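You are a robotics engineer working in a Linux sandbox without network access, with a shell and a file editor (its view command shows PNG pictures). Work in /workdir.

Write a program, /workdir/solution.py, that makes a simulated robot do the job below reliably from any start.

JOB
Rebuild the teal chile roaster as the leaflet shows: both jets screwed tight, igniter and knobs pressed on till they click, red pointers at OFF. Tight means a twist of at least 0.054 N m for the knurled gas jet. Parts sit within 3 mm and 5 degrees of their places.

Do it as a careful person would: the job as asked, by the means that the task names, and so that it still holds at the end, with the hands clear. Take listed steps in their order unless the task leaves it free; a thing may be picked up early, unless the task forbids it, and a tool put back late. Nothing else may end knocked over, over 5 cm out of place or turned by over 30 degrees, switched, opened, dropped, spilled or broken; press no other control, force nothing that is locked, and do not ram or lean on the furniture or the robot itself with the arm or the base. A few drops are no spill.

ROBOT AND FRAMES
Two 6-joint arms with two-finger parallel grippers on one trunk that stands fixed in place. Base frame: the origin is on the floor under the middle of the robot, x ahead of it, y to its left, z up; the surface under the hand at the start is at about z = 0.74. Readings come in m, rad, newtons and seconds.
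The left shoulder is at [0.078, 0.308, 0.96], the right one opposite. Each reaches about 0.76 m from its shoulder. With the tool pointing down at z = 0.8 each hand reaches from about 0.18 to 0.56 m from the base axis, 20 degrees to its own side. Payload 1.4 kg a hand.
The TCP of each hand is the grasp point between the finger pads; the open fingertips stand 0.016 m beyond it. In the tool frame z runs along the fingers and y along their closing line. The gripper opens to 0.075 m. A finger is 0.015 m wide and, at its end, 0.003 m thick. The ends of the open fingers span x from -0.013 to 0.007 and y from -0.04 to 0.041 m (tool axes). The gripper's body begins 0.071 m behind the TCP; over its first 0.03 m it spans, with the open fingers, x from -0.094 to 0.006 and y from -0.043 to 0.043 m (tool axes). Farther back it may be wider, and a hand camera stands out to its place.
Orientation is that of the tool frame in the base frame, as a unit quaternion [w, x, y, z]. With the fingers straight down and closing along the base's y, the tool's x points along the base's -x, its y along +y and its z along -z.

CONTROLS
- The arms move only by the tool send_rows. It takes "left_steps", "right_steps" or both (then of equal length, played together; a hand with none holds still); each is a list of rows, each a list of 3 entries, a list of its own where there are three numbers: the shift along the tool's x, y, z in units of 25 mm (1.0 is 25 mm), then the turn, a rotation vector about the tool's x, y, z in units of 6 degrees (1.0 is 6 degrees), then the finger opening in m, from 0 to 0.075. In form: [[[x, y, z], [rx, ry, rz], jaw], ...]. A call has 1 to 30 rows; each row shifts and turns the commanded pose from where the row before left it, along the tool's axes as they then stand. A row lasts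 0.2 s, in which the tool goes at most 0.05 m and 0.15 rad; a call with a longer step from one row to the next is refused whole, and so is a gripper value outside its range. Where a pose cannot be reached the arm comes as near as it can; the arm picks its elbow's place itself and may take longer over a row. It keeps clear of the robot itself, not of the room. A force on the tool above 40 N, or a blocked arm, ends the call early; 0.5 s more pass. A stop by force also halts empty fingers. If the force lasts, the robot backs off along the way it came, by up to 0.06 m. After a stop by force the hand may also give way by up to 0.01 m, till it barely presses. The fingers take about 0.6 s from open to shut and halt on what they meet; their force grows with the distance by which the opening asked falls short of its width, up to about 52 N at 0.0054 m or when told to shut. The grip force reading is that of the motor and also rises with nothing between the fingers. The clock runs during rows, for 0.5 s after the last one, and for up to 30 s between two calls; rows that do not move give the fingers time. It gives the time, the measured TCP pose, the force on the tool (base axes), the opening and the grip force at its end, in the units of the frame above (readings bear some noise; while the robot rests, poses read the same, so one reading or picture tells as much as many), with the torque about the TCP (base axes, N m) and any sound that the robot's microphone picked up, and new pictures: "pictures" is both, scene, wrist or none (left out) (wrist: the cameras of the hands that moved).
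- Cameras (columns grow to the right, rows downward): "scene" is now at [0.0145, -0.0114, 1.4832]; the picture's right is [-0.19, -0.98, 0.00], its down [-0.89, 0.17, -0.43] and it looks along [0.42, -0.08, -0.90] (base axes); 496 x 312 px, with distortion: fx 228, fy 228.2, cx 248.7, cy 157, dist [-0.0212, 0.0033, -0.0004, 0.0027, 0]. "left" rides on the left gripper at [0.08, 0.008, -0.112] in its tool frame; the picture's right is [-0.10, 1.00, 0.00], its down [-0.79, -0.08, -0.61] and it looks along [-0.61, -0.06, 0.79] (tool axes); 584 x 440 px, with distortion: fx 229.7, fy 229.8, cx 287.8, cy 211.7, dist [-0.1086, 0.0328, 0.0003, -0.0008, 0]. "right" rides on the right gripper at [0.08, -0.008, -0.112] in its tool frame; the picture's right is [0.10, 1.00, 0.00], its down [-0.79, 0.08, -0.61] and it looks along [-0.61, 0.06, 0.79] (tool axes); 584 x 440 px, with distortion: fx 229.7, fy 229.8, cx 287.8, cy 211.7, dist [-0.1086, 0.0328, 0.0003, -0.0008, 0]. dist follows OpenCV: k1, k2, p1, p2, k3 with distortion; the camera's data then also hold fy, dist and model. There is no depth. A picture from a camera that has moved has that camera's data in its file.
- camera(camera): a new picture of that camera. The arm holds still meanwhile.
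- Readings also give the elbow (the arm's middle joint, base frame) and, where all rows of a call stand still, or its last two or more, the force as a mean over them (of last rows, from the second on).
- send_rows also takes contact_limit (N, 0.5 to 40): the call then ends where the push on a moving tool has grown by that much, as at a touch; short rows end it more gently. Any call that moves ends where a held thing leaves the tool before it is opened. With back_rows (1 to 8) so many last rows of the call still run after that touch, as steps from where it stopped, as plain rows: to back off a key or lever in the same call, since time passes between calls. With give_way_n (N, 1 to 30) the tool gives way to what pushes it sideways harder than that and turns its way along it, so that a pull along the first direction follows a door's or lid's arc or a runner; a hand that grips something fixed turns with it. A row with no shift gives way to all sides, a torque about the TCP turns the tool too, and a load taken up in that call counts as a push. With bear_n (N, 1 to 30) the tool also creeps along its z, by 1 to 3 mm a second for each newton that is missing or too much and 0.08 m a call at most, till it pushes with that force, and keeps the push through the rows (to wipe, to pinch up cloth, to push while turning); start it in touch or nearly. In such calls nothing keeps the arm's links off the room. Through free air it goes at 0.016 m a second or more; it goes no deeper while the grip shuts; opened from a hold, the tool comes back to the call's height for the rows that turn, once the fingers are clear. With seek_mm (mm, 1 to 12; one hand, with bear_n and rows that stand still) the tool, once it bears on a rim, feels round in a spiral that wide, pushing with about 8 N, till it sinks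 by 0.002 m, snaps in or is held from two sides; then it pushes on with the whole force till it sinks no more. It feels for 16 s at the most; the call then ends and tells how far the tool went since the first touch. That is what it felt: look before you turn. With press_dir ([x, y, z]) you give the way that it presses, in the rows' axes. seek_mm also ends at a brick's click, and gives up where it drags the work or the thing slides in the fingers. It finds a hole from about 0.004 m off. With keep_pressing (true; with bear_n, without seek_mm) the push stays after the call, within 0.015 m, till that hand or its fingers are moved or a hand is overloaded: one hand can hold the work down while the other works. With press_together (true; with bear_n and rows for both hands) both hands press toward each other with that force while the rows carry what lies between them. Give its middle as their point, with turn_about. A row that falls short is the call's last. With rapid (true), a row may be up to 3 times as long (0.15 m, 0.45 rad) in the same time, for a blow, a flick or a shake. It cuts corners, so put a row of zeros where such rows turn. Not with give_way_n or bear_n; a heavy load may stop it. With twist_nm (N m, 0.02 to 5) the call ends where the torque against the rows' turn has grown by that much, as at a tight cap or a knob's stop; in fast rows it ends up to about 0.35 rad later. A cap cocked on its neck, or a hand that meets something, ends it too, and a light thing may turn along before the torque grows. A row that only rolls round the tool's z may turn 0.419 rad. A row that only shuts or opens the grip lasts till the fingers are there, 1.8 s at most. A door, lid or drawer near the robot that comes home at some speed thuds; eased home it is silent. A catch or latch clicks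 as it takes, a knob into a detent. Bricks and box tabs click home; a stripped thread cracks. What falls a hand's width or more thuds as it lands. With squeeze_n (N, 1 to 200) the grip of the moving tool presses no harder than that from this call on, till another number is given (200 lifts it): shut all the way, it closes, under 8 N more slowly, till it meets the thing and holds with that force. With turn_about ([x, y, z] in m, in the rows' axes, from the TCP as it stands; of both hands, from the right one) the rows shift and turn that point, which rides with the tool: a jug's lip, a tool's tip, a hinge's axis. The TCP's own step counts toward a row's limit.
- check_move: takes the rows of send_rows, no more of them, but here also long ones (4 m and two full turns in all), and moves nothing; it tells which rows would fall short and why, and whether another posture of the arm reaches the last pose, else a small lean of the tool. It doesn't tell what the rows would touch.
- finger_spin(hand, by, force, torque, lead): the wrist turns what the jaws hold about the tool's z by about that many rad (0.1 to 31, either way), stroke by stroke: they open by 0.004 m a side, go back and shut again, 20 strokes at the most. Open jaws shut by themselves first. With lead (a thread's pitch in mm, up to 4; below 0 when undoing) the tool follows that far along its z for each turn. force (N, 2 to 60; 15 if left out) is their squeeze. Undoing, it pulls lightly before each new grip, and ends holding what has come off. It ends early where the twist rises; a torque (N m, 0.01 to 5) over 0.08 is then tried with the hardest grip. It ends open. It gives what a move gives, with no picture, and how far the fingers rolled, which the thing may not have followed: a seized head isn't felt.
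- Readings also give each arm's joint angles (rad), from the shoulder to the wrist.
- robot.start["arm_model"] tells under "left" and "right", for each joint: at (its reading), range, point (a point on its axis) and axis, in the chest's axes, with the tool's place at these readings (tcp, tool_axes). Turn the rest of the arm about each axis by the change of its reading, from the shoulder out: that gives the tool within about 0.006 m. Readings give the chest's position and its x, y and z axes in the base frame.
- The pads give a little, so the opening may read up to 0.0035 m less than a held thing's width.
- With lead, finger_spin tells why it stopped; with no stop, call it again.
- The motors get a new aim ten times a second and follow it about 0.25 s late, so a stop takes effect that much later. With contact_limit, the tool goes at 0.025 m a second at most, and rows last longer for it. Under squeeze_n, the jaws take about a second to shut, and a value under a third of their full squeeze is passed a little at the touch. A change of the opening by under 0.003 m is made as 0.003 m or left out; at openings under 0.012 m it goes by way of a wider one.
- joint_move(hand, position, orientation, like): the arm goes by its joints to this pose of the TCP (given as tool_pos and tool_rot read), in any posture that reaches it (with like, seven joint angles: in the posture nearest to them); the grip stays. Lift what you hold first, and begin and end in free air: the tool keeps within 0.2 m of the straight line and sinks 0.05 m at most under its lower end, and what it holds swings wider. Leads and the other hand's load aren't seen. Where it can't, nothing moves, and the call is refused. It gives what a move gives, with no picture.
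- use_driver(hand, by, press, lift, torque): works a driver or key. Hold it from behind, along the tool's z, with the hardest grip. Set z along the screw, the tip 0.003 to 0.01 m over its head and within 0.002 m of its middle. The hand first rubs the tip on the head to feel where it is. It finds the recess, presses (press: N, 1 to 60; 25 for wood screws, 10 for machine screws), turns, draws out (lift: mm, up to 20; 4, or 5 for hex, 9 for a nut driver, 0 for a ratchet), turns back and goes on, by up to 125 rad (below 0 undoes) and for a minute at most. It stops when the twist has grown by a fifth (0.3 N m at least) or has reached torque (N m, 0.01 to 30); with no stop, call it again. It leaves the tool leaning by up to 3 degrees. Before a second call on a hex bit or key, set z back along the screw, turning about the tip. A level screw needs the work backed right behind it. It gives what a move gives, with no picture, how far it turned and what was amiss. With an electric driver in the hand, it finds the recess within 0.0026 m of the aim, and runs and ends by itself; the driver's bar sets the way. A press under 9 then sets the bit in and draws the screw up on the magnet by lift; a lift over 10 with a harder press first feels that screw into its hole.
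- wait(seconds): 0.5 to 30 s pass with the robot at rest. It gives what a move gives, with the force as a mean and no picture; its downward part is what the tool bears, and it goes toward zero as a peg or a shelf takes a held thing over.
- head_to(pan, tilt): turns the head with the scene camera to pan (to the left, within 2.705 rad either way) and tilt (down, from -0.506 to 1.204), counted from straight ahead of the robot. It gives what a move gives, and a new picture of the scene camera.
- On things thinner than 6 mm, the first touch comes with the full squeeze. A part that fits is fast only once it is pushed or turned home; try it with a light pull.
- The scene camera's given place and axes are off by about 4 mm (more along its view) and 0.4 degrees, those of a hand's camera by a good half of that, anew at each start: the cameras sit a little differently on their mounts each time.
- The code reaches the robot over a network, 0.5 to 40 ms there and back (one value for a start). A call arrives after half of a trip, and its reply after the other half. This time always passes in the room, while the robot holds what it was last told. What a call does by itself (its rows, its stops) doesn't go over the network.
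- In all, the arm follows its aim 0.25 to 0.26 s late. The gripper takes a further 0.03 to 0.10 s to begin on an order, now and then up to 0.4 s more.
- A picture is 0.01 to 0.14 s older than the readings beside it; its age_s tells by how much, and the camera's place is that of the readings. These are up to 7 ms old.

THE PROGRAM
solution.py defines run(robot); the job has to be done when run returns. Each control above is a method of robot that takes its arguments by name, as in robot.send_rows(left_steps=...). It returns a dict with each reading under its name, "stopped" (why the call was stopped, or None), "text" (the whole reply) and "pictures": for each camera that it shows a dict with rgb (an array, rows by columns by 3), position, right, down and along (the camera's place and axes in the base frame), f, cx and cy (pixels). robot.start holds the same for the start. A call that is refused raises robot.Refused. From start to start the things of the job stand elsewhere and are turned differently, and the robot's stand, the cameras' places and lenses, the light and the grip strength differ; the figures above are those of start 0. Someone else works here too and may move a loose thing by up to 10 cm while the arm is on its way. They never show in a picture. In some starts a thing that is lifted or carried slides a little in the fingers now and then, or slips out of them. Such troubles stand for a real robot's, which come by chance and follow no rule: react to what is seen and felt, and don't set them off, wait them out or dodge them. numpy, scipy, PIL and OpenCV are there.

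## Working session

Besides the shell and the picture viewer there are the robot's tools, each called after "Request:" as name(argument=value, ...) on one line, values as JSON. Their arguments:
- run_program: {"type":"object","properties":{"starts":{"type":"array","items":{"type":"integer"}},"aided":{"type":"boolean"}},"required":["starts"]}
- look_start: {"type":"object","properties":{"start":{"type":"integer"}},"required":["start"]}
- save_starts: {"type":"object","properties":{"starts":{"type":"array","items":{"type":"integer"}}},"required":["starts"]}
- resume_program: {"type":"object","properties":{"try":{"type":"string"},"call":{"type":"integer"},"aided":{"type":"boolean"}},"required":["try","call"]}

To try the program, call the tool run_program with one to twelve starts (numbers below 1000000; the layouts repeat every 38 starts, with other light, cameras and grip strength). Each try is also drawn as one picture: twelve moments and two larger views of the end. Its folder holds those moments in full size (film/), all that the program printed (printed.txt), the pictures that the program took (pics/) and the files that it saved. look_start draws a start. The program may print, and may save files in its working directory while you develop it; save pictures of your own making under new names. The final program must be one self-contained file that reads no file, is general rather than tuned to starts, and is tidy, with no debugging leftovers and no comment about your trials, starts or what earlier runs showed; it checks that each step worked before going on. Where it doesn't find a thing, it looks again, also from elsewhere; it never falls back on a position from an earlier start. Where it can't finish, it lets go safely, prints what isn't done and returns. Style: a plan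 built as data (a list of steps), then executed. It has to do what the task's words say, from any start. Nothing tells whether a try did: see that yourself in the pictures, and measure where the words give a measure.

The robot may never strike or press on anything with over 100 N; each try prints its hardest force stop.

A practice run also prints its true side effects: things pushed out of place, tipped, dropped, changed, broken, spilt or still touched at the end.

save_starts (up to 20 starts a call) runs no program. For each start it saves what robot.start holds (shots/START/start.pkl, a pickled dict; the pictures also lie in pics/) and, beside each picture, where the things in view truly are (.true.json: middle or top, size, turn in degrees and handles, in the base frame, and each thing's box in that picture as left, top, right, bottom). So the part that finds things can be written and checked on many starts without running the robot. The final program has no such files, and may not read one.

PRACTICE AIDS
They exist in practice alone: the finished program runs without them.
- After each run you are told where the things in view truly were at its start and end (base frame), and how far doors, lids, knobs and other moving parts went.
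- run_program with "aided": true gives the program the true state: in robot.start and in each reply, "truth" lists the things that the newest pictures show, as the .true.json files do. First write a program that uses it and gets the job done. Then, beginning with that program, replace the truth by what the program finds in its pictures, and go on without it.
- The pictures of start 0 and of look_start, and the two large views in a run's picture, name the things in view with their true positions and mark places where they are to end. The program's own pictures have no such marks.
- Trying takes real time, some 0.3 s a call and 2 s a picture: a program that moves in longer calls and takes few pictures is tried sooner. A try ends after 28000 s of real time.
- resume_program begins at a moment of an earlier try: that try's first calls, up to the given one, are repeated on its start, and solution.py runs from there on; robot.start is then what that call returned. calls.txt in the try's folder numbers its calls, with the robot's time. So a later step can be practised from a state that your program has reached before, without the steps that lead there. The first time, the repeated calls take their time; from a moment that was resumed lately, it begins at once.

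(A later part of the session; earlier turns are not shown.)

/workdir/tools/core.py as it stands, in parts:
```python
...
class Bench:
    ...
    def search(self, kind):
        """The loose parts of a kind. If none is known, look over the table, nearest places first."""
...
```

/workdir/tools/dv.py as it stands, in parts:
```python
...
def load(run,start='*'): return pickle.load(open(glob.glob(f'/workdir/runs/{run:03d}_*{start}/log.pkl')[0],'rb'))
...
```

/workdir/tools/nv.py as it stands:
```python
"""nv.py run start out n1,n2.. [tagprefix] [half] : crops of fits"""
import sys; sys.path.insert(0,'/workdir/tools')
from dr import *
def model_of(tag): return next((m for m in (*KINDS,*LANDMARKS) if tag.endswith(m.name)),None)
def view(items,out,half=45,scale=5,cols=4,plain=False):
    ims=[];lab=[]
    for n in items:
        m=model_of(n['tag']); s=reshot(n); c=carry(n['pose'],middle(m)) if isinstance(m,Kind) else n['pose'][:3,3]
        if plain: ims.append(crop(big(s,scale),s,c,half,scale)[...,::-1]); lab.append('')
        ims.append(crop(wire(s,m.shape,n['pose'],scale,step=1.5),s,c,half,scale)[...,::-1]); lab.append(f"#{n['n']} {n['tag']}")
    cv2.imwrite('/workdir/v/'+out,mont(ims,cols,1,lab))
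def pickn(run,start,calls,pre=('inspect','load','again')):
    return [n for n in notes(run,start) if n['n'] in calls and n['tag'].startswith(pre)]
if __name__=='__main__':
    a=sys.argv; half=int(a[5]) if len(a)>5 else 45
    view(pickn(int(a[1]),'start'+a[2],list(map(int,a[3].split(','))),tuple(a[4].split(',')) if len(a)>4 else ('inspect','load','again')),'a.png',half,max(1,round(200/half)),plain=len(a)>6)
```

View /workdir/runs/044_start8/film.png

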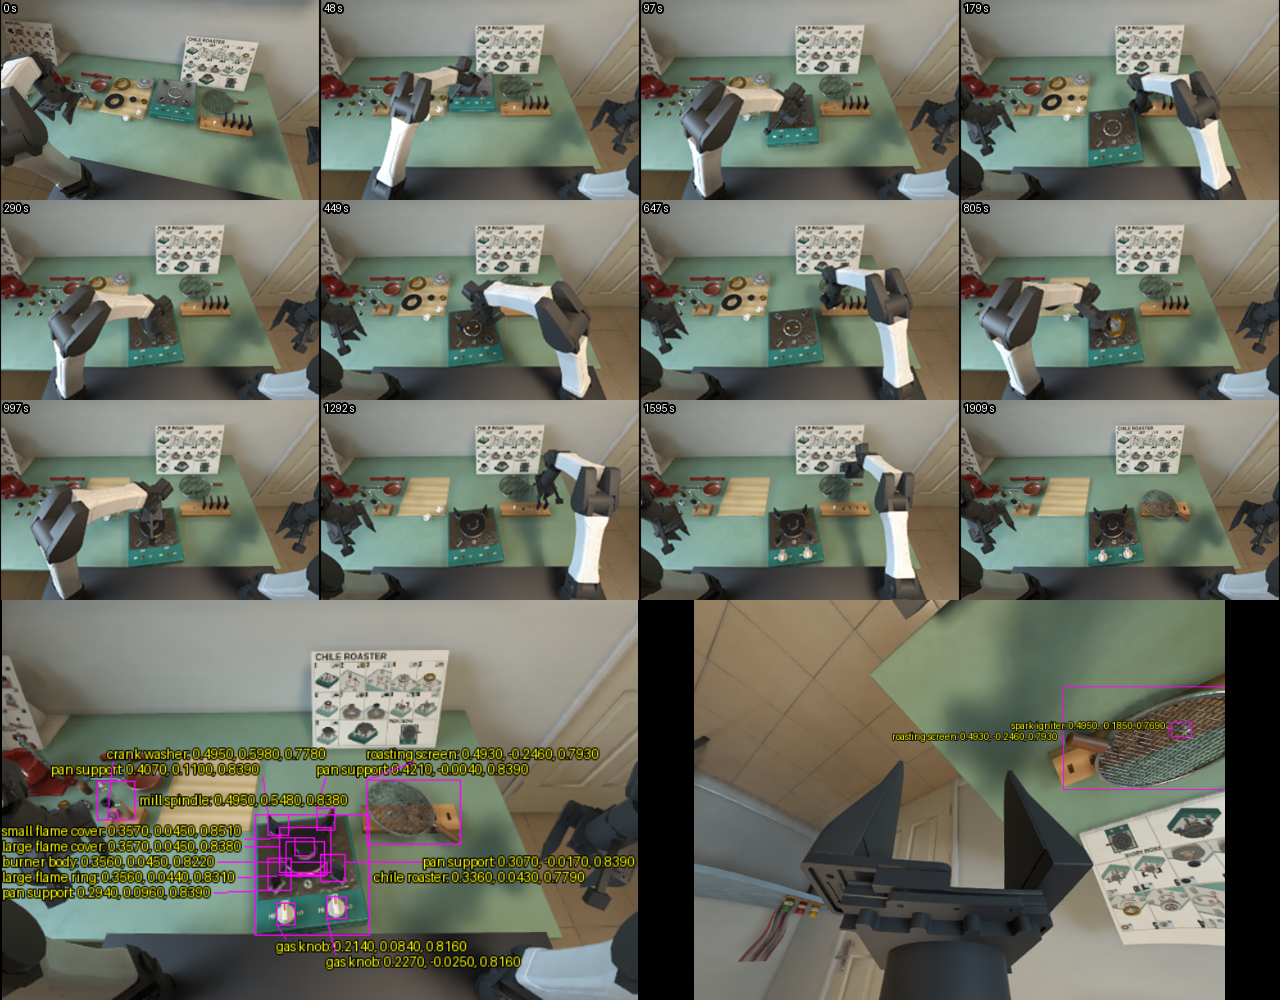

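```bash
cd /workdir; for f in runs/0[2-4]*/log.txt; do if grep -q "again roasting screen" $f; then echo "$f slips:$(grep -c 'TROUBLE.*held thing' $f)"; awk '/seat_part.*screen/{p=1} p&&/route|gripped|load roasting|held thing left.*pose is/' $f | grep -v TROUBLE | sed -E 's/ t[0-9]+//; s/load roasting screen \([^)]*\)/load/; s/n[0-9]+ \([^)]*\) \| err.*tilt/tilt/' | cut -c1-130 | head -8; fi; done
```

```text
runs/035_start1/log.txt slips:0
runs/035_start12/log.txt slips:5
runs/035_start6/log.txt slips:0
runs/035_start9/log.txt slips:0
runs/037_start0/log.txt slips:0
runs/037_start1/log.txt slips:0
runs/037_start20/log.txt slips:0
runs/037_start32/log.txt slips:0
runs/037_start34/log.txt slips:0
runs/037_start9/log.txt slips:0
runs/038_start0/log.txt slips:0
#1008 route 15.21 right (670.7 -325.3 740.0 | yaw -88.6 tilt 0.0) (670.3 -447.3 770.8 | yaw -118.7 tilt 37.2)
#1017 gripped 19.20 19.00 (2.0 0.2 1.0 | -0.2 -0.3 0.2)
#1021 load s0.62 tilt 1 dyaw 2.5
#1029 load s0.61 tilt 2 dyaw 1.6
runs/038_start13/log.txt slips:0
#766 route 10.83 right (624.3 -267.3 740.0 | yaw -77.7 tilt 0.0) (647.7 -387.1 771.3 | yaw -117.7 tilt 28.7)
#772 route 3.75 right (625.4 -266.1 740.0 | yaw -164.8 tilt 0.0) (505.7 -298.6 771.9 | yaw 15.2 tilt 10.0)
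#777 route 10.12 right (623.1 -268.4 740.0 | yaw -89.1 tilt 0.0) (622.4 -391.4 771.3 | yaw -89.1 tilt 27.0)
runs/038_start2/log.txt slips:0
#1104 route 10.13 right (624.5 -265.6 740.0 | yaw -89.9 tilt 0.0) (621.9 -388.6 771.3 | yaw -89.9 tilt 27.0)
#1113 gripped 19.30 19.00 (0.6 -0.5 0.0 | 0.1 0.0 -0.0)
#1117 load s0.64 tilt 3 dyaw -0.7
#1124 load s0.70 tilt 4 dyaw 0.2
#1139 route 0.80 right (350.3 14.7 865.7 | yaw -82.2 tilt 5.3) (369.0 -108.8 889.5 | yaw -173.4 tilt 5.3)
runs/038_start22/log.txt slips:0
#764 route 15.15 right (674.2 -313.4 740.0 | yaw -89.3 tilt 0.0) (672.1 -436.4 770.9 | yaw -89.3 tilt 36.0)
#772 gripped 19.10 19.00 (0.0 0.3 1.1 | -0.1 0.2 0.1)
#776 load s0.56 tilt 2 dyaw -1.1
#784 load s0.63 tilt 2 dyaw 0.0
#823 route 7.94 right (374.9 243.7 742.1 | yaw -119.1 tilt 3.1) (312.7 135.5 774.6 | yaw 43.5 tilt 19.8)
#829 route 14.88 left (368.3 239.8 749.2 | yaw -23.2 tilt 3.5) (477.4 192.4 783.9 | yaw 50.7 tilt 39.3)
runs/038_start23/log.txt slips:1
#1060 route 32.34 right (676.2 -363.4 740.0 | yaw -89.9 tilt 0.0) (673.3 -483.4 770.2 | yaw 11.0 tilt 45.5)
#1068 gripped 18.80 19.00 (3.7 -2.1 2.9 | -0.1 -0.7 -0.0)
#1073 load s0.63 tilt 2 dyaw -0.0
runs/038_start3/log.txt slips:0
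#672 route 20.83 right (623.0 -366.7 740.0 | yaw -74.8 tilt 0.0) (651.0 -485.5 770.2 | yaw -98.6 tilt 45.9)
#677 route 8.14 right (623.8 -365.2 740.0 | yaw -160.7 tilt 0.0) (505.8 -406.6 771.6 | yaw 19.3 tilt 20.0)
#685 route 10.31 right (621.0 -288.9 740.0 | yaw -90.2 tilt 0.0) (617.8 -411.9 771.3 | yaw -90.2 tilt 27.0)
runs/038_start31/log.txt slips:2
#853 route 10.12 right (622.8 -264.9 740.0 | yaw -90.1 tilt 0.0) (619.9 -387.9 771.3 | yaw -90.1 tilt 27.0)
#862 gripped 19.20 19.00 (-0.0 -0.5 0.6 | -0.1 0.1 -0.2)
#863    ** send_rows stopped in row 4 (right hand): the held thing left the tool; the commanded pose is now the measured one
#864    ** send_rows stopped in row 2 (right hand): the held thing left the tool; the commanded pose is now the measured one
#870 route 10.13 right (630.9 -269.4 740.0 | yaw -88.7 tilt 0.0) (631.0 -392.5 771.3 | yaw -88.7 tilt 27.0)
#878 gripped 19.20 19.00 (-0.6 0.1 -0.8 | -0.1 0.1 -0.1)
#882 load s0.39 tilt 9 dyaw 1.5
#887 load s0.34 tilt 9 dyaw 1.7
runs/038_start5/log.txt slips:0
#581 route 13.74 right (668.7 -278.4 740.0 | yaw -91.3 tilt 0.0) (662.4 -401.3 770.9 | yaw -91.3 tilt 36.0)
#591 gripped 19.20 19.00 (5.3 0.5 4.9 | -0.3 -1.5 0.1)
#595 load s0.53 tilt 1 dyaw -0.7
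#603 load s0.56 tilt 3 dyaw -0.1
#608 load s0.62 tilt 3 dyaw 0.1
#614 load s0.68 tilt 4 dyaw -0.3
runs/038_start7/log.txt slips:1
#622 route 23.06 right (674.5 -217.4 740.0 | yaw -65.3 tilt 0.0) (721.7 -329.9 770.2 | yaw -89.2 tilt 45.9)
#627 route 8.24 right (673.4 -217.0 740.0 | yaw -144.7 tilt 0.0) (570.9 -288.7 771.6 | yaw -12.8 tilt 21.9)
#632 route 13.86 right (673.9 -217.2 740.0 | yaw -92.7 tilt 0.0) (664.5 -339.9 770.9 | yaw -92.7 tilt 36.0)
#641 gripped 19.10 19.00 (-0.8 -0.8 -1.4 | -0.1 -0.1 -0.1)
#645 load s0.61 tilt 5 dyaw -1.7
runs/038_start9/log.txt slips:0
#780 route 44.75 right (623.8 -288.9 740.0 | yaw -93.1 tilt 0.0) (615.6 -408.6 770.9 | yaw -32.0 tilt 34.5)
#790 gripped 19.10 19.00 (-0.5 0.9 0.5 | 0.2 0.3 -0.0)
#795 load s0.47 tilt 1 dyaw 1.2
#827 route 6.70 left (253.7 265.2 740.0 | yaw 73.3 tilt 0.0) (288.8 382.0 771.9 | yaw -106.7 tilt 10.0)
#836 gripped 19.10 19.00 (0.4 0.3 -0.3 | 0.3 -0.1 0.3)
#840 load s0.35 tilt 16 dyaw -0.3
#855 route 0.86 left (319.8 11.4 861.2 | yaw 86.1 tilt 5.7) (331.3 132.9 896.6 | yaw 52.1 tilt 5.7)
#862 gripped 19.10 19.00 (0.2 0.0 -0.5 | 0.0 0.0 -0.1)
runs/039_start0/log.txt slips:0
#964 route 114.18 right (670.6 -324.3 740.0 | yaw -88.1 tilt 0.0) (674.8 -447.3 766.0 | yaw -128.1 tilt 28.7)
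#977 route 111.90 right (669.8 -324.8 740.0 | yaw -88.7 tilt 0.0) (672.5 -447.8 766.0 | yaw -128.8 tilt 28.7)
#986 gripped 19.20 19.00 (2.4 0.6 1.4 | -0.2 -0.5 0.1)
#990 load s0.54 tilt 3 dyaw -0.3
runs/039_start13/log.txt slips:0
#644 route 14.89 right (623.4 -265.6 740.0 | yaw -89.7 tilt 0.0) (624.1 -388.6 766.0 | yaw -89.7 tilt 18.0)
#654 gripped 19.40 19.00 (0.6 -0.4 0.7 | -0.1 0.1 -0.1)
#658 load s0.61 tilt 1 dyaw -0.2
runs/039_start23/log.txt slips:2
#435 route 163.98 right (676.5 -361.5 740.0 | yaw -90.0 tilt 0.0) (676.4 -484.5 766.0 | yaw -130.1 tilt 28.7)
#445 gripped 19.20 19.00 (2.1 -0.8 1.5 | -0.2 -0.4 -0.1)
#447    ** send_rows stopped in row 8 (right hand): the held thing left the tool; the commanded pose is now the measured one
#453 route 347.88 right (683.3 -423.3 740.0 | yaw -91.7 tilt 0.0) (679.6 -546.2 766.0 | yaw -121.8 tilt 37.2)
runs/039_start3/log.txt slips:0
#408 route 53.02 right (623.3 -366.2 740.0 | yaw -89.9 tilt 0.0) (623.6 -489.2 766.0 | yaw -147.7 tilt 20.5)
#418 gripped 19.40 19.00 (-1.3 0.6 -0.1 | -0.2 0.2 -0.0)
#422 load s0.56 tilt 4 dyaw -0.3
runs/039_start9/log.txt slips:0
#729 route 43.85 right (623.8 -288.2 740.0 | yaw -93.5 tilt 0.0) (616.4 -410.9 766.0 | yaw -32.3 tilt 34.5)
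#737 gripped 19.40 19.00 (-0.2 0.4 -0.6 | 0.0 0.0 0.0)
#742 load s0.45 tilt 3 dyaw -0.7
#775 route 27.03 left (272.1 245.0 740.0 | yaw 51.7 tilt 0.0) (348.3 341.6 766.0 | yaw 0.0 tilt 0.0)
#781 gripped 19.10 19.00 (-0.3 -0.2 0.2 | -0.3 -0.0 -0.2)
#786 load s0.68 tilt 2 dyaw 0.4
#796 route 2.02 left (316.2 -3.0 870.5 | yaw -174.2 tilt 0.0) (193.9 -15.5 896.5 | yaw 0.0 tilt 0.0)
runs/042_start26/log.txt slips:0
runs/043_start28/log.txt slips:0
runs/044_start15/log.txt slips:0
#937 route 14.56 right (619.4 -272.1 740.0 | yaw -87.1 tilt 0.0) (625.6 -394.9 766.0 | yaw -145.0 tilt 20.5)
#947 gripped 18.70 19.00 (-0.1 -3.1 -0.1 | -0.4 -0.3 -0.2)
#951 load s0.64 tilt 1 dyaw 0.5
#954 load s0.62 tilt 1 dyaw 0.9
runs/044_start16/log.txt slips:0
#945 route 14.47 right (622.7 -262.7 740.0 | yaw -89.5 tilt 0.0) (623.8 -385.7 766.0 | yaw -89.5 tilt 18.0)
#955 gripped 19.20 19.00 (-0.4 -0.6 1.8 | -0.0 0.2 0.0)
#959 load s0.62 tilt 1 dyaw -0.0
#962 load s0.63 tilt 1 dyaw -0.4
runs/044_start18/log.txt slips:0
#977 route 48.99 right (626.9 -360.3 740.0 | yaw -89.7 tilt 0.0) (627.6 -483.3 766.0 | yaw -147.5 tilt 20.5)
#987 gripped 18.90 19.00 (0.6 -0.1 1.2 | -0.0 -0.1 -0.0)
#991 load s0.56 tilt 1 dyaw -0.5
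#994 load s0.65 tilt 1 dyaw -0.6
runs/044_start19/log.txt slips:4
#1226 route 120.91 right (669.2 -218.2 740.0 | yaw -90.3 tilt 0.0) (668.5 -341.2 766.0 | yaw -130.4 tilt 28.7)
#1234 gripped 19.20 19.00 (0.2 0.3 -1.2 | 0.1 0.3 0.1)
#1238 load s0.29 tilt 60 dyaw 80.2
#1241 load s0.13 tilt 60 dyaw 72.3
#1243    ** send_rows stopped in row 12 (right hand): the held thing left the tool; the commanded pose is now the measured one
#1263 route 1.29 right (446.6 -171.7 760.8 | yaw -147.3 tilt 8.6) (340.2 -237.2 774.6 | yaw -67.0 tilt 8.6)
#1271 gripped 19.40 19.00 (-1.3 -0.2 0.1 | -0.1 0.1 -0.1)
#1274    ** send_rows stopped in row 1 (right hand): the held thing left the tool; the commanded pose is now the measured one
runs/044_start21/log.txt slips:0
#890 route 14.17 right (617.0 -325.4 740.0 | yaw -90.3 tilt 0.0) (616.4 -448.4 766.0 | yaw -148.1 tilt 20.5)
#900 gripped 18.60 19.00 (0.5 0.2 -1.2 | -0.2 -0.0 0.1)
#904 load s0.61 tilt 1 dyaw -0.7
#907 load s0.66 tilt 1 dyaw -0.7
runs/044_start8/log.txt slips:2
#865 route 162.74 right (674.5 -221.9 740.0 | yaw -89.4 tilt 0.0) (675.9 -344.9 766.0 | yaw -89.4 tilt 27.0)
#873 gripped 19.20 19.00 (0.4 0.4 0.8 | 0.0 -0.3 -0.0)
#877 load s0.11 tilt 65 dyaw 54.9
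#880 load s0.19 tilt 65 dyaw 46.6
#887    ** send_rows stopped in row 4 (right hand): the held thing left the tool; the commanded pose is now the measured one
```

```bash
cd /workdir; cat tools/raw.py; python tools/raw.py 44 8 870 877 right; python tools/raw.py 44 19 1231 1238 right;  python tools/raw.py 44 21 897 904 right; ls runs/044_start8/pics | tail -30 | head -12; python tools/lg.py 44 8 2 865 878 | grep -v sight
```

```text
import sys; sys.path.insert(0,'/workdir/tools')
from dr import *
def raw(run,start,a,b,side='right'):
    L=pickle.load(open(f'/workdir/runs/{run:03d}_start{start}/log.pkl','rb'))
    for i in range(a-1,b):
        name,k,r=L[i]
        if side+'_tool_pos' not in r: print(i+1,name); continue
        w,x,y,z=r[side+'_tool_rot']; T=frame(1000*np.array(r[side+'_tool_pos'])); T[:3,:3]=Rotation.from_quat([x,y,z,w]).as_matrix()
        print(i+1,name[:6],'t%.1f'%r['time_s'],T[:3,3],'z',np.round(T[:2,2]*57.3,1),'F',r[side+'_wrist_force'],'M',r[side+'_torque'],'w%.1f'%(1000*r[side+'_width']),k or '',r.get('stopped') or '')
if __name__=='__main__': raw(*map(int,sys.argv[1:5]),*sys.argv[5:])
870 send_r t1600.3 [ 682.5 -335.4  765.7] z [22.7 -0.1] F [-4.8, -0.4, 1.8] M [0.05, 0.03, 0.09] w44.0  
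871 send_r t1602.8 [ 682.3 -335.4  762.2] z [22.5 -0.3] F [-0.1, -0.5, 0.1] M [-0.02, -0.01, 0.03] w44.0  
872 send_r t1605.0 [ 682.8 -336.2  763.5] z [22.9 -0.1] F [1.0, 0.4, -1.0] M [-0.02, 0.0, -0.03] w44.0  
873 send_r t1606.0 [ 682.8 -336.2  763.1] z [22.9 -0.2] F [-1.4, 0.2, 0.6] M [-0.06, -0.16, 0.05] w19.2 {'squeeze_n': 200} 
874 send_r t1607.3 [ 681.6 -334.9  781. ] z [22.6  0.1] F [1.1, 0.3, -4.2] M [-0.15, -0.05, 0.0] w19.2  
875 send_r t1611.8 [ 425.7 -108.6  974.9] z [37.4 -4. ] F [-2.6, -8.4, 10.2] M [0.09, -0.6, -0.22] w19.4  
876 send_r t1614.4 [ 422.4 -100.8  969.8] z [35.9 -2.7] F [0.5, -3.5, 10.4] M [-0.15, -0.58, -0.17] w19.3  
877 camera
1231 send_r t2303.5 [ 691.8 -335.8  798.3] z [ 28.6 -11.8] F [0.8, 0.4, 5.2] M [0.09, 0.18, 0.02] w43.9  
1232 send_r t2305.7 [ 678.3 -332.2  766.3] z [ 25.1 -10. ] F [2.1, 0.6, 1.9] M [0.04, 0.07, 0.01] w43.9  
1233 send_r t2307.8 [ 677.5 -333.3  766.1] z [ 25.1 -10.1] F [1.4, 1.0, 2.6] M [0.06, 0.06, -0.03] w43.9  
1234 send_r t2308.8 [ 677.5 -332.9  767.1] z [ 24.7 -10.4] F [-2.8, -0.2, 2.6] M [-0.02, -0.18, 0.05] w19.2 {'squeeze_n': 200} 
1235 send_r t2310.1 [ 670.4 -332.9  772.3] z [22.7 -9.8] F [0.4, 1.1, -3.3] M [-0.24, -0.14, -0.03] w19.2  
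1236 send_r t2314.7 [416.4 -77.1 968. ] z [38.2 -9.3] F [7.1, -2.1, 10.9] M [0.17, -0.62, -0.2] w19.8  
1237 send_r t2317.2 [416.4 -78.3 967.7] z [38.3 -9.1] F [4.4, -2.1, 7.2] M [0.05, -0.96, -0.32] w19.8  
1238 camera
897 send_r t1651.9 [ 615.8 -446.4  766.7] z [19.1 -8.1] F [-1.1, 0.4, 0.4] M [-0.01, 0.01, 0.03] w44.1  
898 send_r t1654.0 [ 616.4 -447.1  767.2] z [19.1 -8.2] F [2.3, -1.0, -0.7] M [0.02, 0.02, -0.01] w44.1  
899 send_r t1656.2 [ 614.6 -446.3  765.4] z [18.8 -8.2] F [-2.9, 0.0, -0.3] M [-0.02, -0.03, -0.05] w44.1  
900 send_r t1657.1 [ 615.5 -446.4  765.1] z [19.1 -8.3] F [-7.6, 1.6, 1.1] M [-0.02, -0.16, 0.02] w18.6 {'squeeze_n': 200} 
901 send_r t1658.4 [ 615.1 -444.5  784.9] z [18.9 -8.1] F [12.0, -2.4, -5.5] M [-0.23, 0.02, 0.0] w18.6  
902 send_r t1662.5 [ 325.4 -177.   915.1] z [14.3 -9.5] F [1.0, -1.4, -0.4] M [-0.23, 0.13, 0.07] w18.6  
903 send_r t1665.0 [ 325.4 -177.4  913.2] z [14.3 -9.6] F [1.3, 0.1, -1.8] M [-0.22, 0.02, -0.02] w18.6  
904 camera
913_left.json
913_left.png
934_right.json
934_right.png
942_right.json
942_right.png
945_left.json
945_left.png
958_right.json
958_right.png
962_left.json
962_left.png
##### 044_start8
#865 ===== seat_part lay the screen on the supports real 1480 cpu 48
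#865 route 162.74 right (674.5 -221.9 740.0 | yaw -89.4 tilt 0.0) (675.9 -344.9 766.0 | yaw -89.4 tilt 27.0)
#869 again roasting screen (676.3 -218.2 746.0 | yaw -90.8 tilt 0.5) s0.62 n189 | err [ 3.7 -3.6 6.2] tilt 0 dyaw -0.8
#872 reached (0.4 0.4 1.3 | 0.1 -0.4 -0.0)
#873 gripped 19.20 19.00 (0.4 0.4 0.8 | 0.0 -0.3 -0.0)
#874 station 6.08 True (358.6 45.7 870.5 | yaw -83.3 tilt 0.0)
#877 load roasting screen (417.1 23.5 958.5 | yaw -87.1 tilt 17.4) s0.11 n213 (-0.2 0.7 -9.6 | 1.3 -4.5 -0.6) | err [-58.3 51.5 56. ] rel [-51.8 58.1 56. ] true [ 100.2 -122.8 101. ] tilt 65 dyaw
```

```bash
cd /workdir; cat > /tmp/g.py <<'EOF'
import pickle,glob,re
for f in sorted(glob.glob('/workdir/runs/0[34]*/log.txt')):
    T=open(f).read()
    m=[x for x in re.finditer(r'#(\d+) t\d+ gripped (1[89]\.\d+) 19.00',T)]
    if not m: continue
    L=pickle.load(open(f.replace('log.txt','log.pkl'),'rb'))
    for x in m[:1]:
        n=int(x[1]); 
        try: rs=[L[n-1+k][2] for k in range(4)]
        except IndexError: continue
        t=re.search(r'load roasting screen.* tilt (\d+) dyaw',T[x.end():])
        print(f.split('/')[-2],n,[r.get('right_grip_force') for r in rs],[r.get('right_torque') for r in rs[1:3]],[round(1000*r['right_tool_pos'][2]) for r in rs if 'right_tool_pos' in r],t and t[1])
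EOF
python /tmp/g.py
```

```text
038_start0 1017 [52.1, 52.2, 51.9, 52.1] [[-0.23, -0.04, 0.0], [-0.25, 0.11, 0.0]] [778, 797, 923, 920] 1
038_start2 1113 [56.1, 56.1, 56.1, 55.9] [[-0.22, -0.03, 0.03], [-0.26, 0.14, 0.13]] [767, 786, 924, 922] 3
038_start22 772 [54.8, 54.8, 54.7, 55.4] [[-0.24, -0.05, -0.05], [-0.32, 0.09, -0.07]] [788, 808, 934, 934] 2
038_start23 1068 [50.7, 50.9, 51.1, 51.4] [[-0.23, -0.05, 0.0], [0.19, -0.15, -0.07]] [780, 798, 935, 926] 2
038_start31 862 [57.0, 39.5, 40.0, 39.8] [[-0.05, 0.01, -0.02], [0.0, -0.01, 0.02]] [773, 804, 803, 803] 9
038_start5 591 [58.7, 59.0, 58.5, 59.1] [[-0.23, -0.01, 0.07], [-0.21, 0.15, 0.05]] [772, 790, 917, 916] 1
038_start7 641 [54.6, 54.8, 55.3, 54.7] [[-0.19, -0.05, -0.04], [-0.22, 0.06, 0.04]] [767, 786, 918, 919] 5
038_start9 790 [55.7, 55.4, 56.2, 56.3] [[-0.24, -0.03, 0.0], [0.24, -0.09, -0.07]] [776, 795, 940, 930] 1
039_start0 986 [51.6, 51.6, 51.8, 52.1] [[-0.2, -0.02, -0.02], [-0.26, 0.17, 0.06]] [772, 787, 925, 923] 3
039_start13 654 [54.8, 55.4, 55.3, 54.3] [[-0.22, -0.11, -0.02], [-0.24, 0.02, 0.02]] [778, 797, 922, 921] 1
039_start23 445 [50.7, 51.0, 38.0, 37.6] [[-0.21, -0.08, -0.01], [-0.02, 0.03, -0.03]] [772, 788, 948, 948] None
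039_start3 418 [53.7, 53.5, 54.0, 54.4] [[-0.21, 0.04, -0.04], [-0.26, 0.14, 0.05]] [761, 777, 916, 914] 4
039_start9 737 [56.0, 56.0, 56.6, 55.8] [[-0.26, 0.0, -0.04], [0.21, -0.08, -0.09]] [770, 788, 930, 920] 3
044_start15 947 [56.2, 55.9, 55.3, None] [[-0.26, 0.11, 0.02], [-0.24, 0.03, 0.02]] [786, 915, 913] 1
044_start16 955 [60.1, 59.9, 60.2, 60.3] [[-0.22, -0.04, 0.03], [-0.27, 0.01, -0.01]] [772, 791, 928, 930] 1
044_start18 987 [57.7, 57.7, 57.9, 58.1] [[-0.22, -0.1, 0.05], [-0.25, 0.14, 0.01]] [759, 775, 923, 921] 1
044_start19 1234 [55.1, 55.2, 55.0, 55.0] [[-0.24, -0.14, -0.03], [0.17, -0.62, -0.2]] [767, 772, 968, 968] 60
044_start21 900 [57.4, 57.6, 58.1, 58.2] [[-0.23, 0.02, 0.0], [-0.23, 0.13, 0.07]] [765, 785, 915, 913] 1
044_start8 873 [56.5, 56.6, 57.1, 56.5] [[-0.15, -0.05, 0.0], [0.09, -0.6, -0.22]] [763, 781, 975, 970] 65
```

```bash
cd /workdir; python tools/lg.py 44 8 2 375 396 | grep -v "sight" | cut -c1-200; python tools/lg.py 44 19 1 380 420 | cut -c1-220;  python tools/lg.py 44 18 1 387 470 | cut -c1-220
```

```text
##### 044_start8
#375 ===== seat_part press in the igniter real 550 cpu 15
#375 route 0.00 right (496.3 -191.5 753.0 | yaw 0.0 tilt 0.0) (495.6 -190.2 783.0 | yaw 0.0 tilt 0.0)
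#379 again igniter (495.3 -187.5 753.0 | yaw 0.0 tilt 0.0) s0.40 n41 | err [ 0.3 -2.5 -0. ] tilt 0
#379 TROUBLE the igniter is not where it was
#384 again pan support (495.9 -237.7 745.8 | yaw 0.1 tilt 0.1) s0.97 n88 | err [ 1.2 -2.6 0.3] tilt 0 dyaw 0.1
#384 again pan support (502.5 -274.1 748.4 | yaw 0.0 tilt 3.0) s0.62 n67 | err [ 7.3 -1.1 3.1] tilt 0 dyaw 0.0
#384 stock igniter (495.7 -186.9 753.0 | yaw 0.1 tilt 0.0) s0.64 n30 1.39 | err [ 0.6 -1.9 -0. ] tilt 0
#384 route 0.00 right (495.7 -186.9 753.0 | yaw 0.1 tilt 0.0) (494.9 -185.6 783.0 | yaw 0.0 tilt 0.0)
#387 again igniter (495.6 -187.6 753.0 | yaw 0.1 tilt 0.0) s0.41 n42 | err [ 0.6 -2.6 0. ] tilt 0
#387 TROUBLE the igniter is not where it was
#392 again pan support (495.8 -237.7 745.9 | yaw 0.2 tilt 0.1) s0.95 n92 | err [ 1. -2.6 0.4] tilt 0 dyaw 0.2
#392 stock igniter (495.6 -186.9 753.0 | yaw 0.1 tilt 0.0) s0.63 n30 1.34 | err [ 0.5 -2. -0. ] tilt 0
#392 route 0.00 right (495.6 -186.9 753.0 | yaw 0.1 tilt 0.0) (494.8 -185.7 783.0 | yaw -90.0 tilt 0.0)
#395 again igniter (495.4 -187.8 753.0 | yaw 0.1 tilt 0.0) s0.36 n42 | err [ 0.4 -2.8 0. ] tilt 0
#395 TROUBLE the igniter is not where it was
##### 044_start19
#380 ===== seat_part press in the igniter real 563 cpu 15
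#380 route 0.00 right (497.9 -178.2 753.0 | yaw 0.9 tilt 0.0) (497.2 -176.9 783.0 | yaw 0.0 tilt 0.0)
#384 again igniter s0.58 n40 | err [-2.5 -2.3 -0. ] tilt 0
#390 gripped 10.80 10.60 (0.1 -0.8 -0.1 | -0.0 0.1 -0.1)
#394 load igniter s0.45 n22 (1.7 -0.3 0.3 | 0.4 0.1 0.0) | err [-2.2 -0.2 1.8] rel [-0.6 -1.7 1.8] true [-74.2 0.3 19. ] tilt 0
#398 poised (0.3 -0.5 11.3 | -0.2 -0.0 -0.1) [0. 0.] w10.8 bend 1.22
#400 lowered (0.3 0.4 9.5 | 0.1 -0.3 -0.0) 9.46 w10.8 bend 1.23
#403 load igniter s0.43 n20 (-0.4 0.1 -0.1 | -0.1 -0.8 0.0) | err [-1.8 -0.2 2.5] rel [-0.4 -1.6 2.5] true [-75.7 3.6 18. ] tilt 0
#407 poised (-0.7 1.1 10.5 | -0.1 -0.1 -0.0) [-1. 1.1] w10.8 bend 1.21
#409 lowered (-0.4 1.0 9.8 | 0.2 -0.2 -0.1) 9.84 w10.8 bend 1.22
#412 load igniter s0.53 n42 (3.8 -0.6 1.0 | -0.1 0.1 -0.1) | err [ 0.9 -2.5 0.6] rel [ 2.1 -4.3 0.6] true [-75. 1.4 17. ] tilt 1
#415 poised (1.0 -0.9 12.0 | 0.1 0.0 -0.1) [ 1. -1.1] w10.8 bend 1.21
#418 lowered (1.7 0.4 9.1 | 0.5 -0.5 0.1) 9.06 w10.8 bend 1.23
##### 044_start18
#387 ===== seat_part press in the igniter real 571 cpu 22
#387 route 362.89 right (380.6 -304.5 746.0 | yaw -52.6 tilt 90.0) (383.4 -313.7 758.4 | yaw -0.3 tilt 33.2)
#387 rake 8.44 (386.6 -314.0 763.0 | yaw 180.0 tilt 0.0) (-41.7 -5.4 0.0 | yaw 0.0 tilt 0.0)
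#390 again igniter s0.77 n53 | err [ 1.3 0.8 -0.1] tilt 90
#397 again igniter s0.15 n53 | err [-20.2 8.1 -0. ] tilt 90
#400 again small flame cover s0.37 n49 | err [-257.1 -316.6 56.4] tilt 0
#400 route 52.85 right (358.5 -323.6 746.0 | yaw -27.7 tilt 90.0) (370.4 -335.3 759.0 | yaw 62.3 tilt 20.0)
#403 sight roaster s0.33 n214 (1.2 -1.0 -2.0 | -0.1 0.9 -0.1) 10.41 | err (-0.4 2.9 0.0 | 0.0 0.0 0.0)
#403 again igniter s0.72 n59 | err [ 0.7 0.1 -0.3] tilt 90
#407 gripped 31.10 31.50 (1.2 -1.0 -0.1 | -0.1 -0.1 -0.0)
#408 station 49.85 False (300.0 -301.0 746.0 | yaw -105.0 tilt 90.0)
#411 load igniter s0.81 n59 (1.0 1.2 0.0 | 0.7 -0.1 -1.1) | err [0.5 0.4 0.3] tilt 88
#412 poised (0.1 -0.1 11.7 | -0.1 -0.2 0.1) [0. 0.] w31.1 bend 2.07
#415 lowered (-0.8 0.0 -0.4 | 0.2 -0.1 -0.3) -0.39 w31.1 bend 2.08
#418 route 23.73 right (297.7 -300.8 746.0 | yaw -90.2 tilt 90.0) (297.6 -327.3 757.3 | yaw -90.2 tilt 30.0)
#421 again igniter s0.67 n59 | err [ 0.8 -1. 0. ] tilt 90
#427 gripped 10.70 10.60 (-0.7 0.9 1.5 | 0.6 0.2 -0.0)
#431 sight roaster s0.36 n351 (1.6 -0.0 0.3 | 0.2 0.0 0.3) 4.18 | err (-0.4 3.0 0.0 | 0.0 0.0 0.0)
#431 load igniter s0.33 n42 (-1.1 -0.2 -0.1 | 0.1 -0.2 -0.2) | err [0.6 2.4 3.1] rel [ 1. -0.5 3.1] true [-77.3 7.1 25. ] tilt 1
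#431 TROUBLE the roaster is not where it was
#439 sight roaster s0.33 n353 (2.2 -1.5 0.3 | 0.1 0.1 0.1) 6.87 | err (-0.3 3.1 0.0 | 0.0 0.0 0.0)
#439 load igniter s0.36 n46 (2.9 -0.4 0.7 | 0.2 -0.2 -0.4) | err [ 0.9 0.3 -0.9] rel [ 1.4 -2.6 -0.9] true [-81. 1.9 24. ] tilt 1
#443 poised (0.4 -0.2 11.6 | 0.1 -0.2 0.0) [0. 0.] w10.7 bend 2.46
#446 lowered (2.0 3.6 8.1 | 1.1 -0.8 0.6) 8.09 w10.7 bend 2.46
#449 sight roaster s0.34 n341 (1.8 -0.6 0.4 | 0.2 -0.1 -0.1) 3.01 | err (-0.3 3.1 0.0 | 0.0 0.0 0.0)
#449 load igniter s0.44 n46 (2.7 -0.3 0.7 | 0.1 -0.3 -0.2) | err [ 1.2 0.4 -0.9] rel [ 1.6 -2.5 -0.9] true [-77.9 1.1 20. ] tilt 1
#453 poised (-1.2 1.7 10.6 | -0.0 0.0 0.1) [0. 1.5] w10.7 bend 2.45
#456 lowered (1.4 5.3 5.7 | 1.1 -0.7 0.5) 5.68 w10.7 bend 2.46
#459 sight roaster s0.33 n344 (2.0 -1.1 0.2 | 0.1 0.1 0.2) 5.09 | err (-0.3 3.1 0.0 | 0.0 0.0 0.0)
#459 load igniter s0.46 n46 (0.1 -0.0 0.2 | 0.0 -0.3 -0.1) | err [ 1.5 0.3 -1.2] rel [ 1.9 -2.6 -1.2] true [-79. 3. 22.] tilt 2
#463 poised (-0.9 -1.1 10.8 | -0.0 0.3 -0.1) [-0. -1.5] w10.7 bend 2.44
#466 lowered (1.2 1.1 5.4 | 1.0 -0.7 0.2) 5.44 w10.7 bend 2.46
#469 sight roaster s0.39 n345 (1.6 -0.4 0.3 | 0.2 0.1 0.2) 3.55 | err (-0.3 3.1 0.0 | 0.0 0.0 0.0)
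#469 load igniter s0.44 n46 (-0.2 0.0 0.1 | -0.0 -0.2 0.1) | err [ 0.7 0.8 -0.9] rel [ 1.1 -2.2 -0.9] true [-78. 2.1 24. ] tilt 2
```

```bash
cd /workdir; python tools/nv.py 44 8 379,382,387 again,stock 40 1; python tools/lg.py 44 8 2 375 383 | cut -c1-160
```

```text
##### 044_start8
#375 ===== seat_part press in the igniter real 550 cpu 15
#375 route 0.00 right (496.3 -191.5 753.0 | yaw 0.0 tilt 0.0) (495.6 -190.2 783.0 | yaw 0.0 tilt 0.0)
#379 sight stand s0.97 n275 (1.4 -1.7 1.0 | -0.0 0.8 0.1) 7.90 
#379 again igniter (495.3 -187.5 753.0 | yaw 0.0 tilt 0.0) s0.40 n41 | err [ 0.3 -2.5 -0. ] tilt 0
#379 TROUBLE the igniter is not where it was
```

View /workdir/v/a.png

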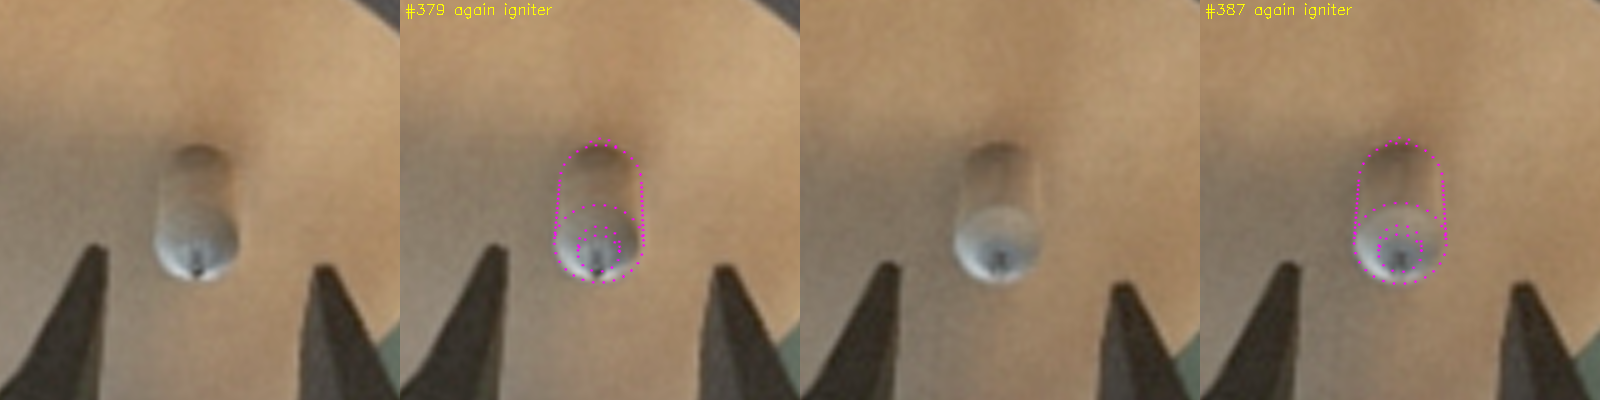

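```bash
cd /workdir; python tools/nv.py 44 19 394,403,412,421,430,439,448,514,515,516 load 30 1; python tools/lg.py 44 19 2 380 520 | grep -E "load|lowered|sight roaster" | sed -E 's/load igniter \([^)]*\)/load/' | cut -c1-170 | head -60
```

```text
#394 sight roaster s0.69 n342 (0.6 -0.3 0.5 | 0.4 0.1 0.0) 1.67 | err (-1.8 0.9 0.0 | 0.0 0.0 -0.5)
#394 load s0.45 n22 (1.7 -0.3 0.3 | 0.4 0.1 0.0) | err [-2.2 -0.2 1.8] rel [-0.6 -1.7 1.8] true [-74.2 0.3 19. ] tilt 0
#400 lowered (0.3 0.4 9.5 | 0.1 -0.3 -0.0) 9.46 w10.8 bend 1.23
#403 sight roaster s0.67 n343 (0.8 -0.8 -0.2 | 0.1 0.1 -0.0) 5.51 | err (-1.7 0.9 0.0 | 0.0 0.0 -0.5)
#403 load s0.43 n20 (-0.4 0.1 -0.1 | -0.1 -0.8 0.0) | err [-1.8 -0.2 2.5] rel [-0.4 -1.6 2.5] true [-75.7 3.6 18. ] tilt 0
#409 lowered (-0.4 1.0 9.8 | 0.2 -0.2 -0.1) 9.84 w10.8 bend 1.22
#412 sight roaster s0.66 n339 (-0.6 0.4 0.1 | 0.1 0.0 0.0) 2.74 | err (-1.5 0.8 0.0 | 0.0 0.0 -0.5)
#412 load s0.53 n42 (3.8 -0.6 1.0 | -0.1 0.1 -0.1) | err [ 0.9 -2.5 0.6] rel [ 2.1 -4.3 0.6] true [-75. 1.4 17. ] tilt 1
#418 lowered (1.7 0.4 9.1 | 0.5 -0.5 0.1) 9.06 w10.8 bend 1.23
#421 sight roaster s0.69 n345 (0.2 0.2 -0.3 | 0.1 0.1 0.0) 0.81 | err (-1.7 0.8 0.0 | 0.0 0.0 -0.5)
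#421 load s0.67 n21 (-3.4 0.6 -0.7 | -0.1 -0.5 0.3) | err [-1.7 -0.2 1.6] rel [-0.3 -1.8 1.6] true [-78.6 5. 20. ] tilt 1
#425 lowered (-0.2 0.2 9.4 | 0.3 -0.4 0.1) 9.39 w10.8 bend 1.24
#428 sight roaster s0.67 n344 (-0.0 0.3 0.6 | 0.1 -0.0 0.0) 2.62 | err (-1.6 0.9 0.0 | 0.0 0.0 -0.5)
#428 load s0.36 n20 (-0.6 0.1 -0.1 | -0.0 -0.7 0.0) | err [-1.6 0.3 2.1] rel [-0.1 -1.3 2.1] true [-75.7 3.6 18. ] tilt 1
#433 lowered (1.5 1.4 9.3 | 0.2 -0.1 0.1) 9.29 w10.8 bend 1.22
#436 sight roaster s0.68 n345 (0.0 0.1 -0.2 | 0.0 0.1 0.0) 0.48 | err (-1.7 0.9 0.0 | 0.0 0.0 -0.5)
#436 load s0.43 n21 (-0.7 0.0 -0.1 | 0.0 -0.7 0.0) | err [-1.4 0.1 1.7] rel [ 0.1 -1.6 1.7] true [-75.7 3.6 19. ] tilt 1
#443 lowered (1.1 1.9 9.5 | 0.5 -0.3 0.1) 9.50 w10.8 bend 1.22
#446 sight roaster s0.72 n341 (-0.1 0.0 0.0 | 0.1 0.0 0.0) 0.21 | err (-1.7 1.0 0.0 | 0.0 0.0 -0.5)
#446 load s0.44 n39 (1.3 -0.2 0.5 | -0.6 -0.5 -0.1) | err [-1.2 -1.2 1.3] rel [ 0.2 -2.8 1.3] true [-74.9 2.4 18. ] tilt 2
#452 lowered (-1.9 3.5 9.1 | 0.4 -0.2 -0.0) 9.07 w10.8 bend 1.22
#455 sight roaster s0.72 n344 (0.0 -0.2 -0.0 | 0.1 0.0 -0.0) 0.46 | err (-1.7 1.0 0.0 | 0.0 0.0 -0.5)
#455 load s0.46 n44 (2.0 -0.3 0.7 | -0.3 -0.8 -0.2) | err [ 0.6 -2.7 1.2] rel [ 1.7 -4.6 1.2] true [-76.6 4.7 19. ] tilt 2
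#459 lowered (2.1 -1.7 8.8 | 0.3 -0.4 0.0) 8.84 w10.8 bend 1.23
#462 sight roaster s0.72 n343 (0.0 0.3 -0.1 | 0.0 0.0 0.0) 0.51 | err (-1.7 0.9 0.0 | 0.0 0.0 -0.5)
#462 load s0.46 n45 (-0.3 -0.1 0.1 | 0.1 -0.7 -0.0) | err [ 0.5 -1.7 1. ] rel [ 1.8 -3.6 1. ] true [-76.6 4.7 19. ] tilt 3
#469 lowered (-1.4 1.9 8.9 | 0.3 -0.3 0.4) 8.93 w10.8 bend 1.21
#472 sight roaster s0.71 n345 (0.2 -0.5 0.2 | -0.0 -0.0 0.0) 1.05 | err (-1.7 1.0 0.0 | 0.0 0.0 -0.5)
#472 load s0.48 n45 (-0.1 -0.1 0.1 | 0.1 -1.0 0.0) | err [ 0.9 -2.6 1.2] rel [ 2. -4.5 1.2] true [-76.4 5.7 20. ] tilt 4
#479 lowered (1.6 0.3 8.7 | 0.2 -0.2 0.3) 8.67 w10.8 bend 1.20
#482 sight roaster s0.71 n342 (-0.0 -0.3 -0.1 | 0.0 0.0 -0.0) 0.34 | err (-1.6 0.9 0.0 | 0.0 0.0 -0.5)
#482 load s0.50 n36 (-1.3 0.2 -0.5 | -0.0 0.6 0.1) | err [-0.3 -1.9 1. ] rel [ 0.9 -3.5 1. ] true [-78.4 6. 19. ] tilt 5
#488 lowered (0.1 2.0 9.2 | 0.2 -0.1 -0.0) 9.19 w10.8 bend 1.20
#491 sight roaster s0.72 n344 (0.3 -0.4 -0.2 | 0.1 0.0 -0.1) 1.82 | err (-1.6 0.8 0.0 | 0.0 0.0 -0.5)
#491 load s0.61 n39 (0.7 -0.0 0.3 | -0.1 -0.7 -0.0) | err [ 0.7 -2.6 0.6] rel [ 1.8 -4.2 0.6] true [-76.6 4.7 20. ] tilt 4
#497 lowered (-0.2 -1.2 8.8 | -0.0 -0.3 0.3) 8.83 w10.8 bend 1.21
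#500 sight roaster s0.74 n343 (-0.2 0.7 0.3 | 0.1 -0.0 0.0) 2.90 | err (-1.5 0.7 0.0 | 0.0 0.0 -0.5)
#500 load s0.55 n42 (-0.0 -0.1 0.1 | 0.0 -0.7 -0.0) | err [ 1.2 -1.9 0.6] rel [ 2.4 -3.8 0.6] true [-77.6 4.8 21. ] tilt 5
#507 lowered (0.5 1.1 8.8 | 0.5 -0.3 0.1) 8.78 w10.8 bend 1.20
#513 sight roaster s0.84 n352 (1.6 -0.5 -0.6 | 0.2 0.2 -0.1) 3.05 | err (-1.6 0.9 0.0 | 0.0 0.0 -0.5)
#513 load s0.73 n22 (-3.0 0.6 -0.7 | 0.1 -0.5 0.4) | err [-3.1 1.5 1.4] rel [-1.7 0.4 1.4] true [-74.7 -3.7 22. ] tilt 5
#520 lowered (0.1 1.0 1.2 | -0.0 -0.2 -0.1) 1.22 w10.8 bend 1.47
```

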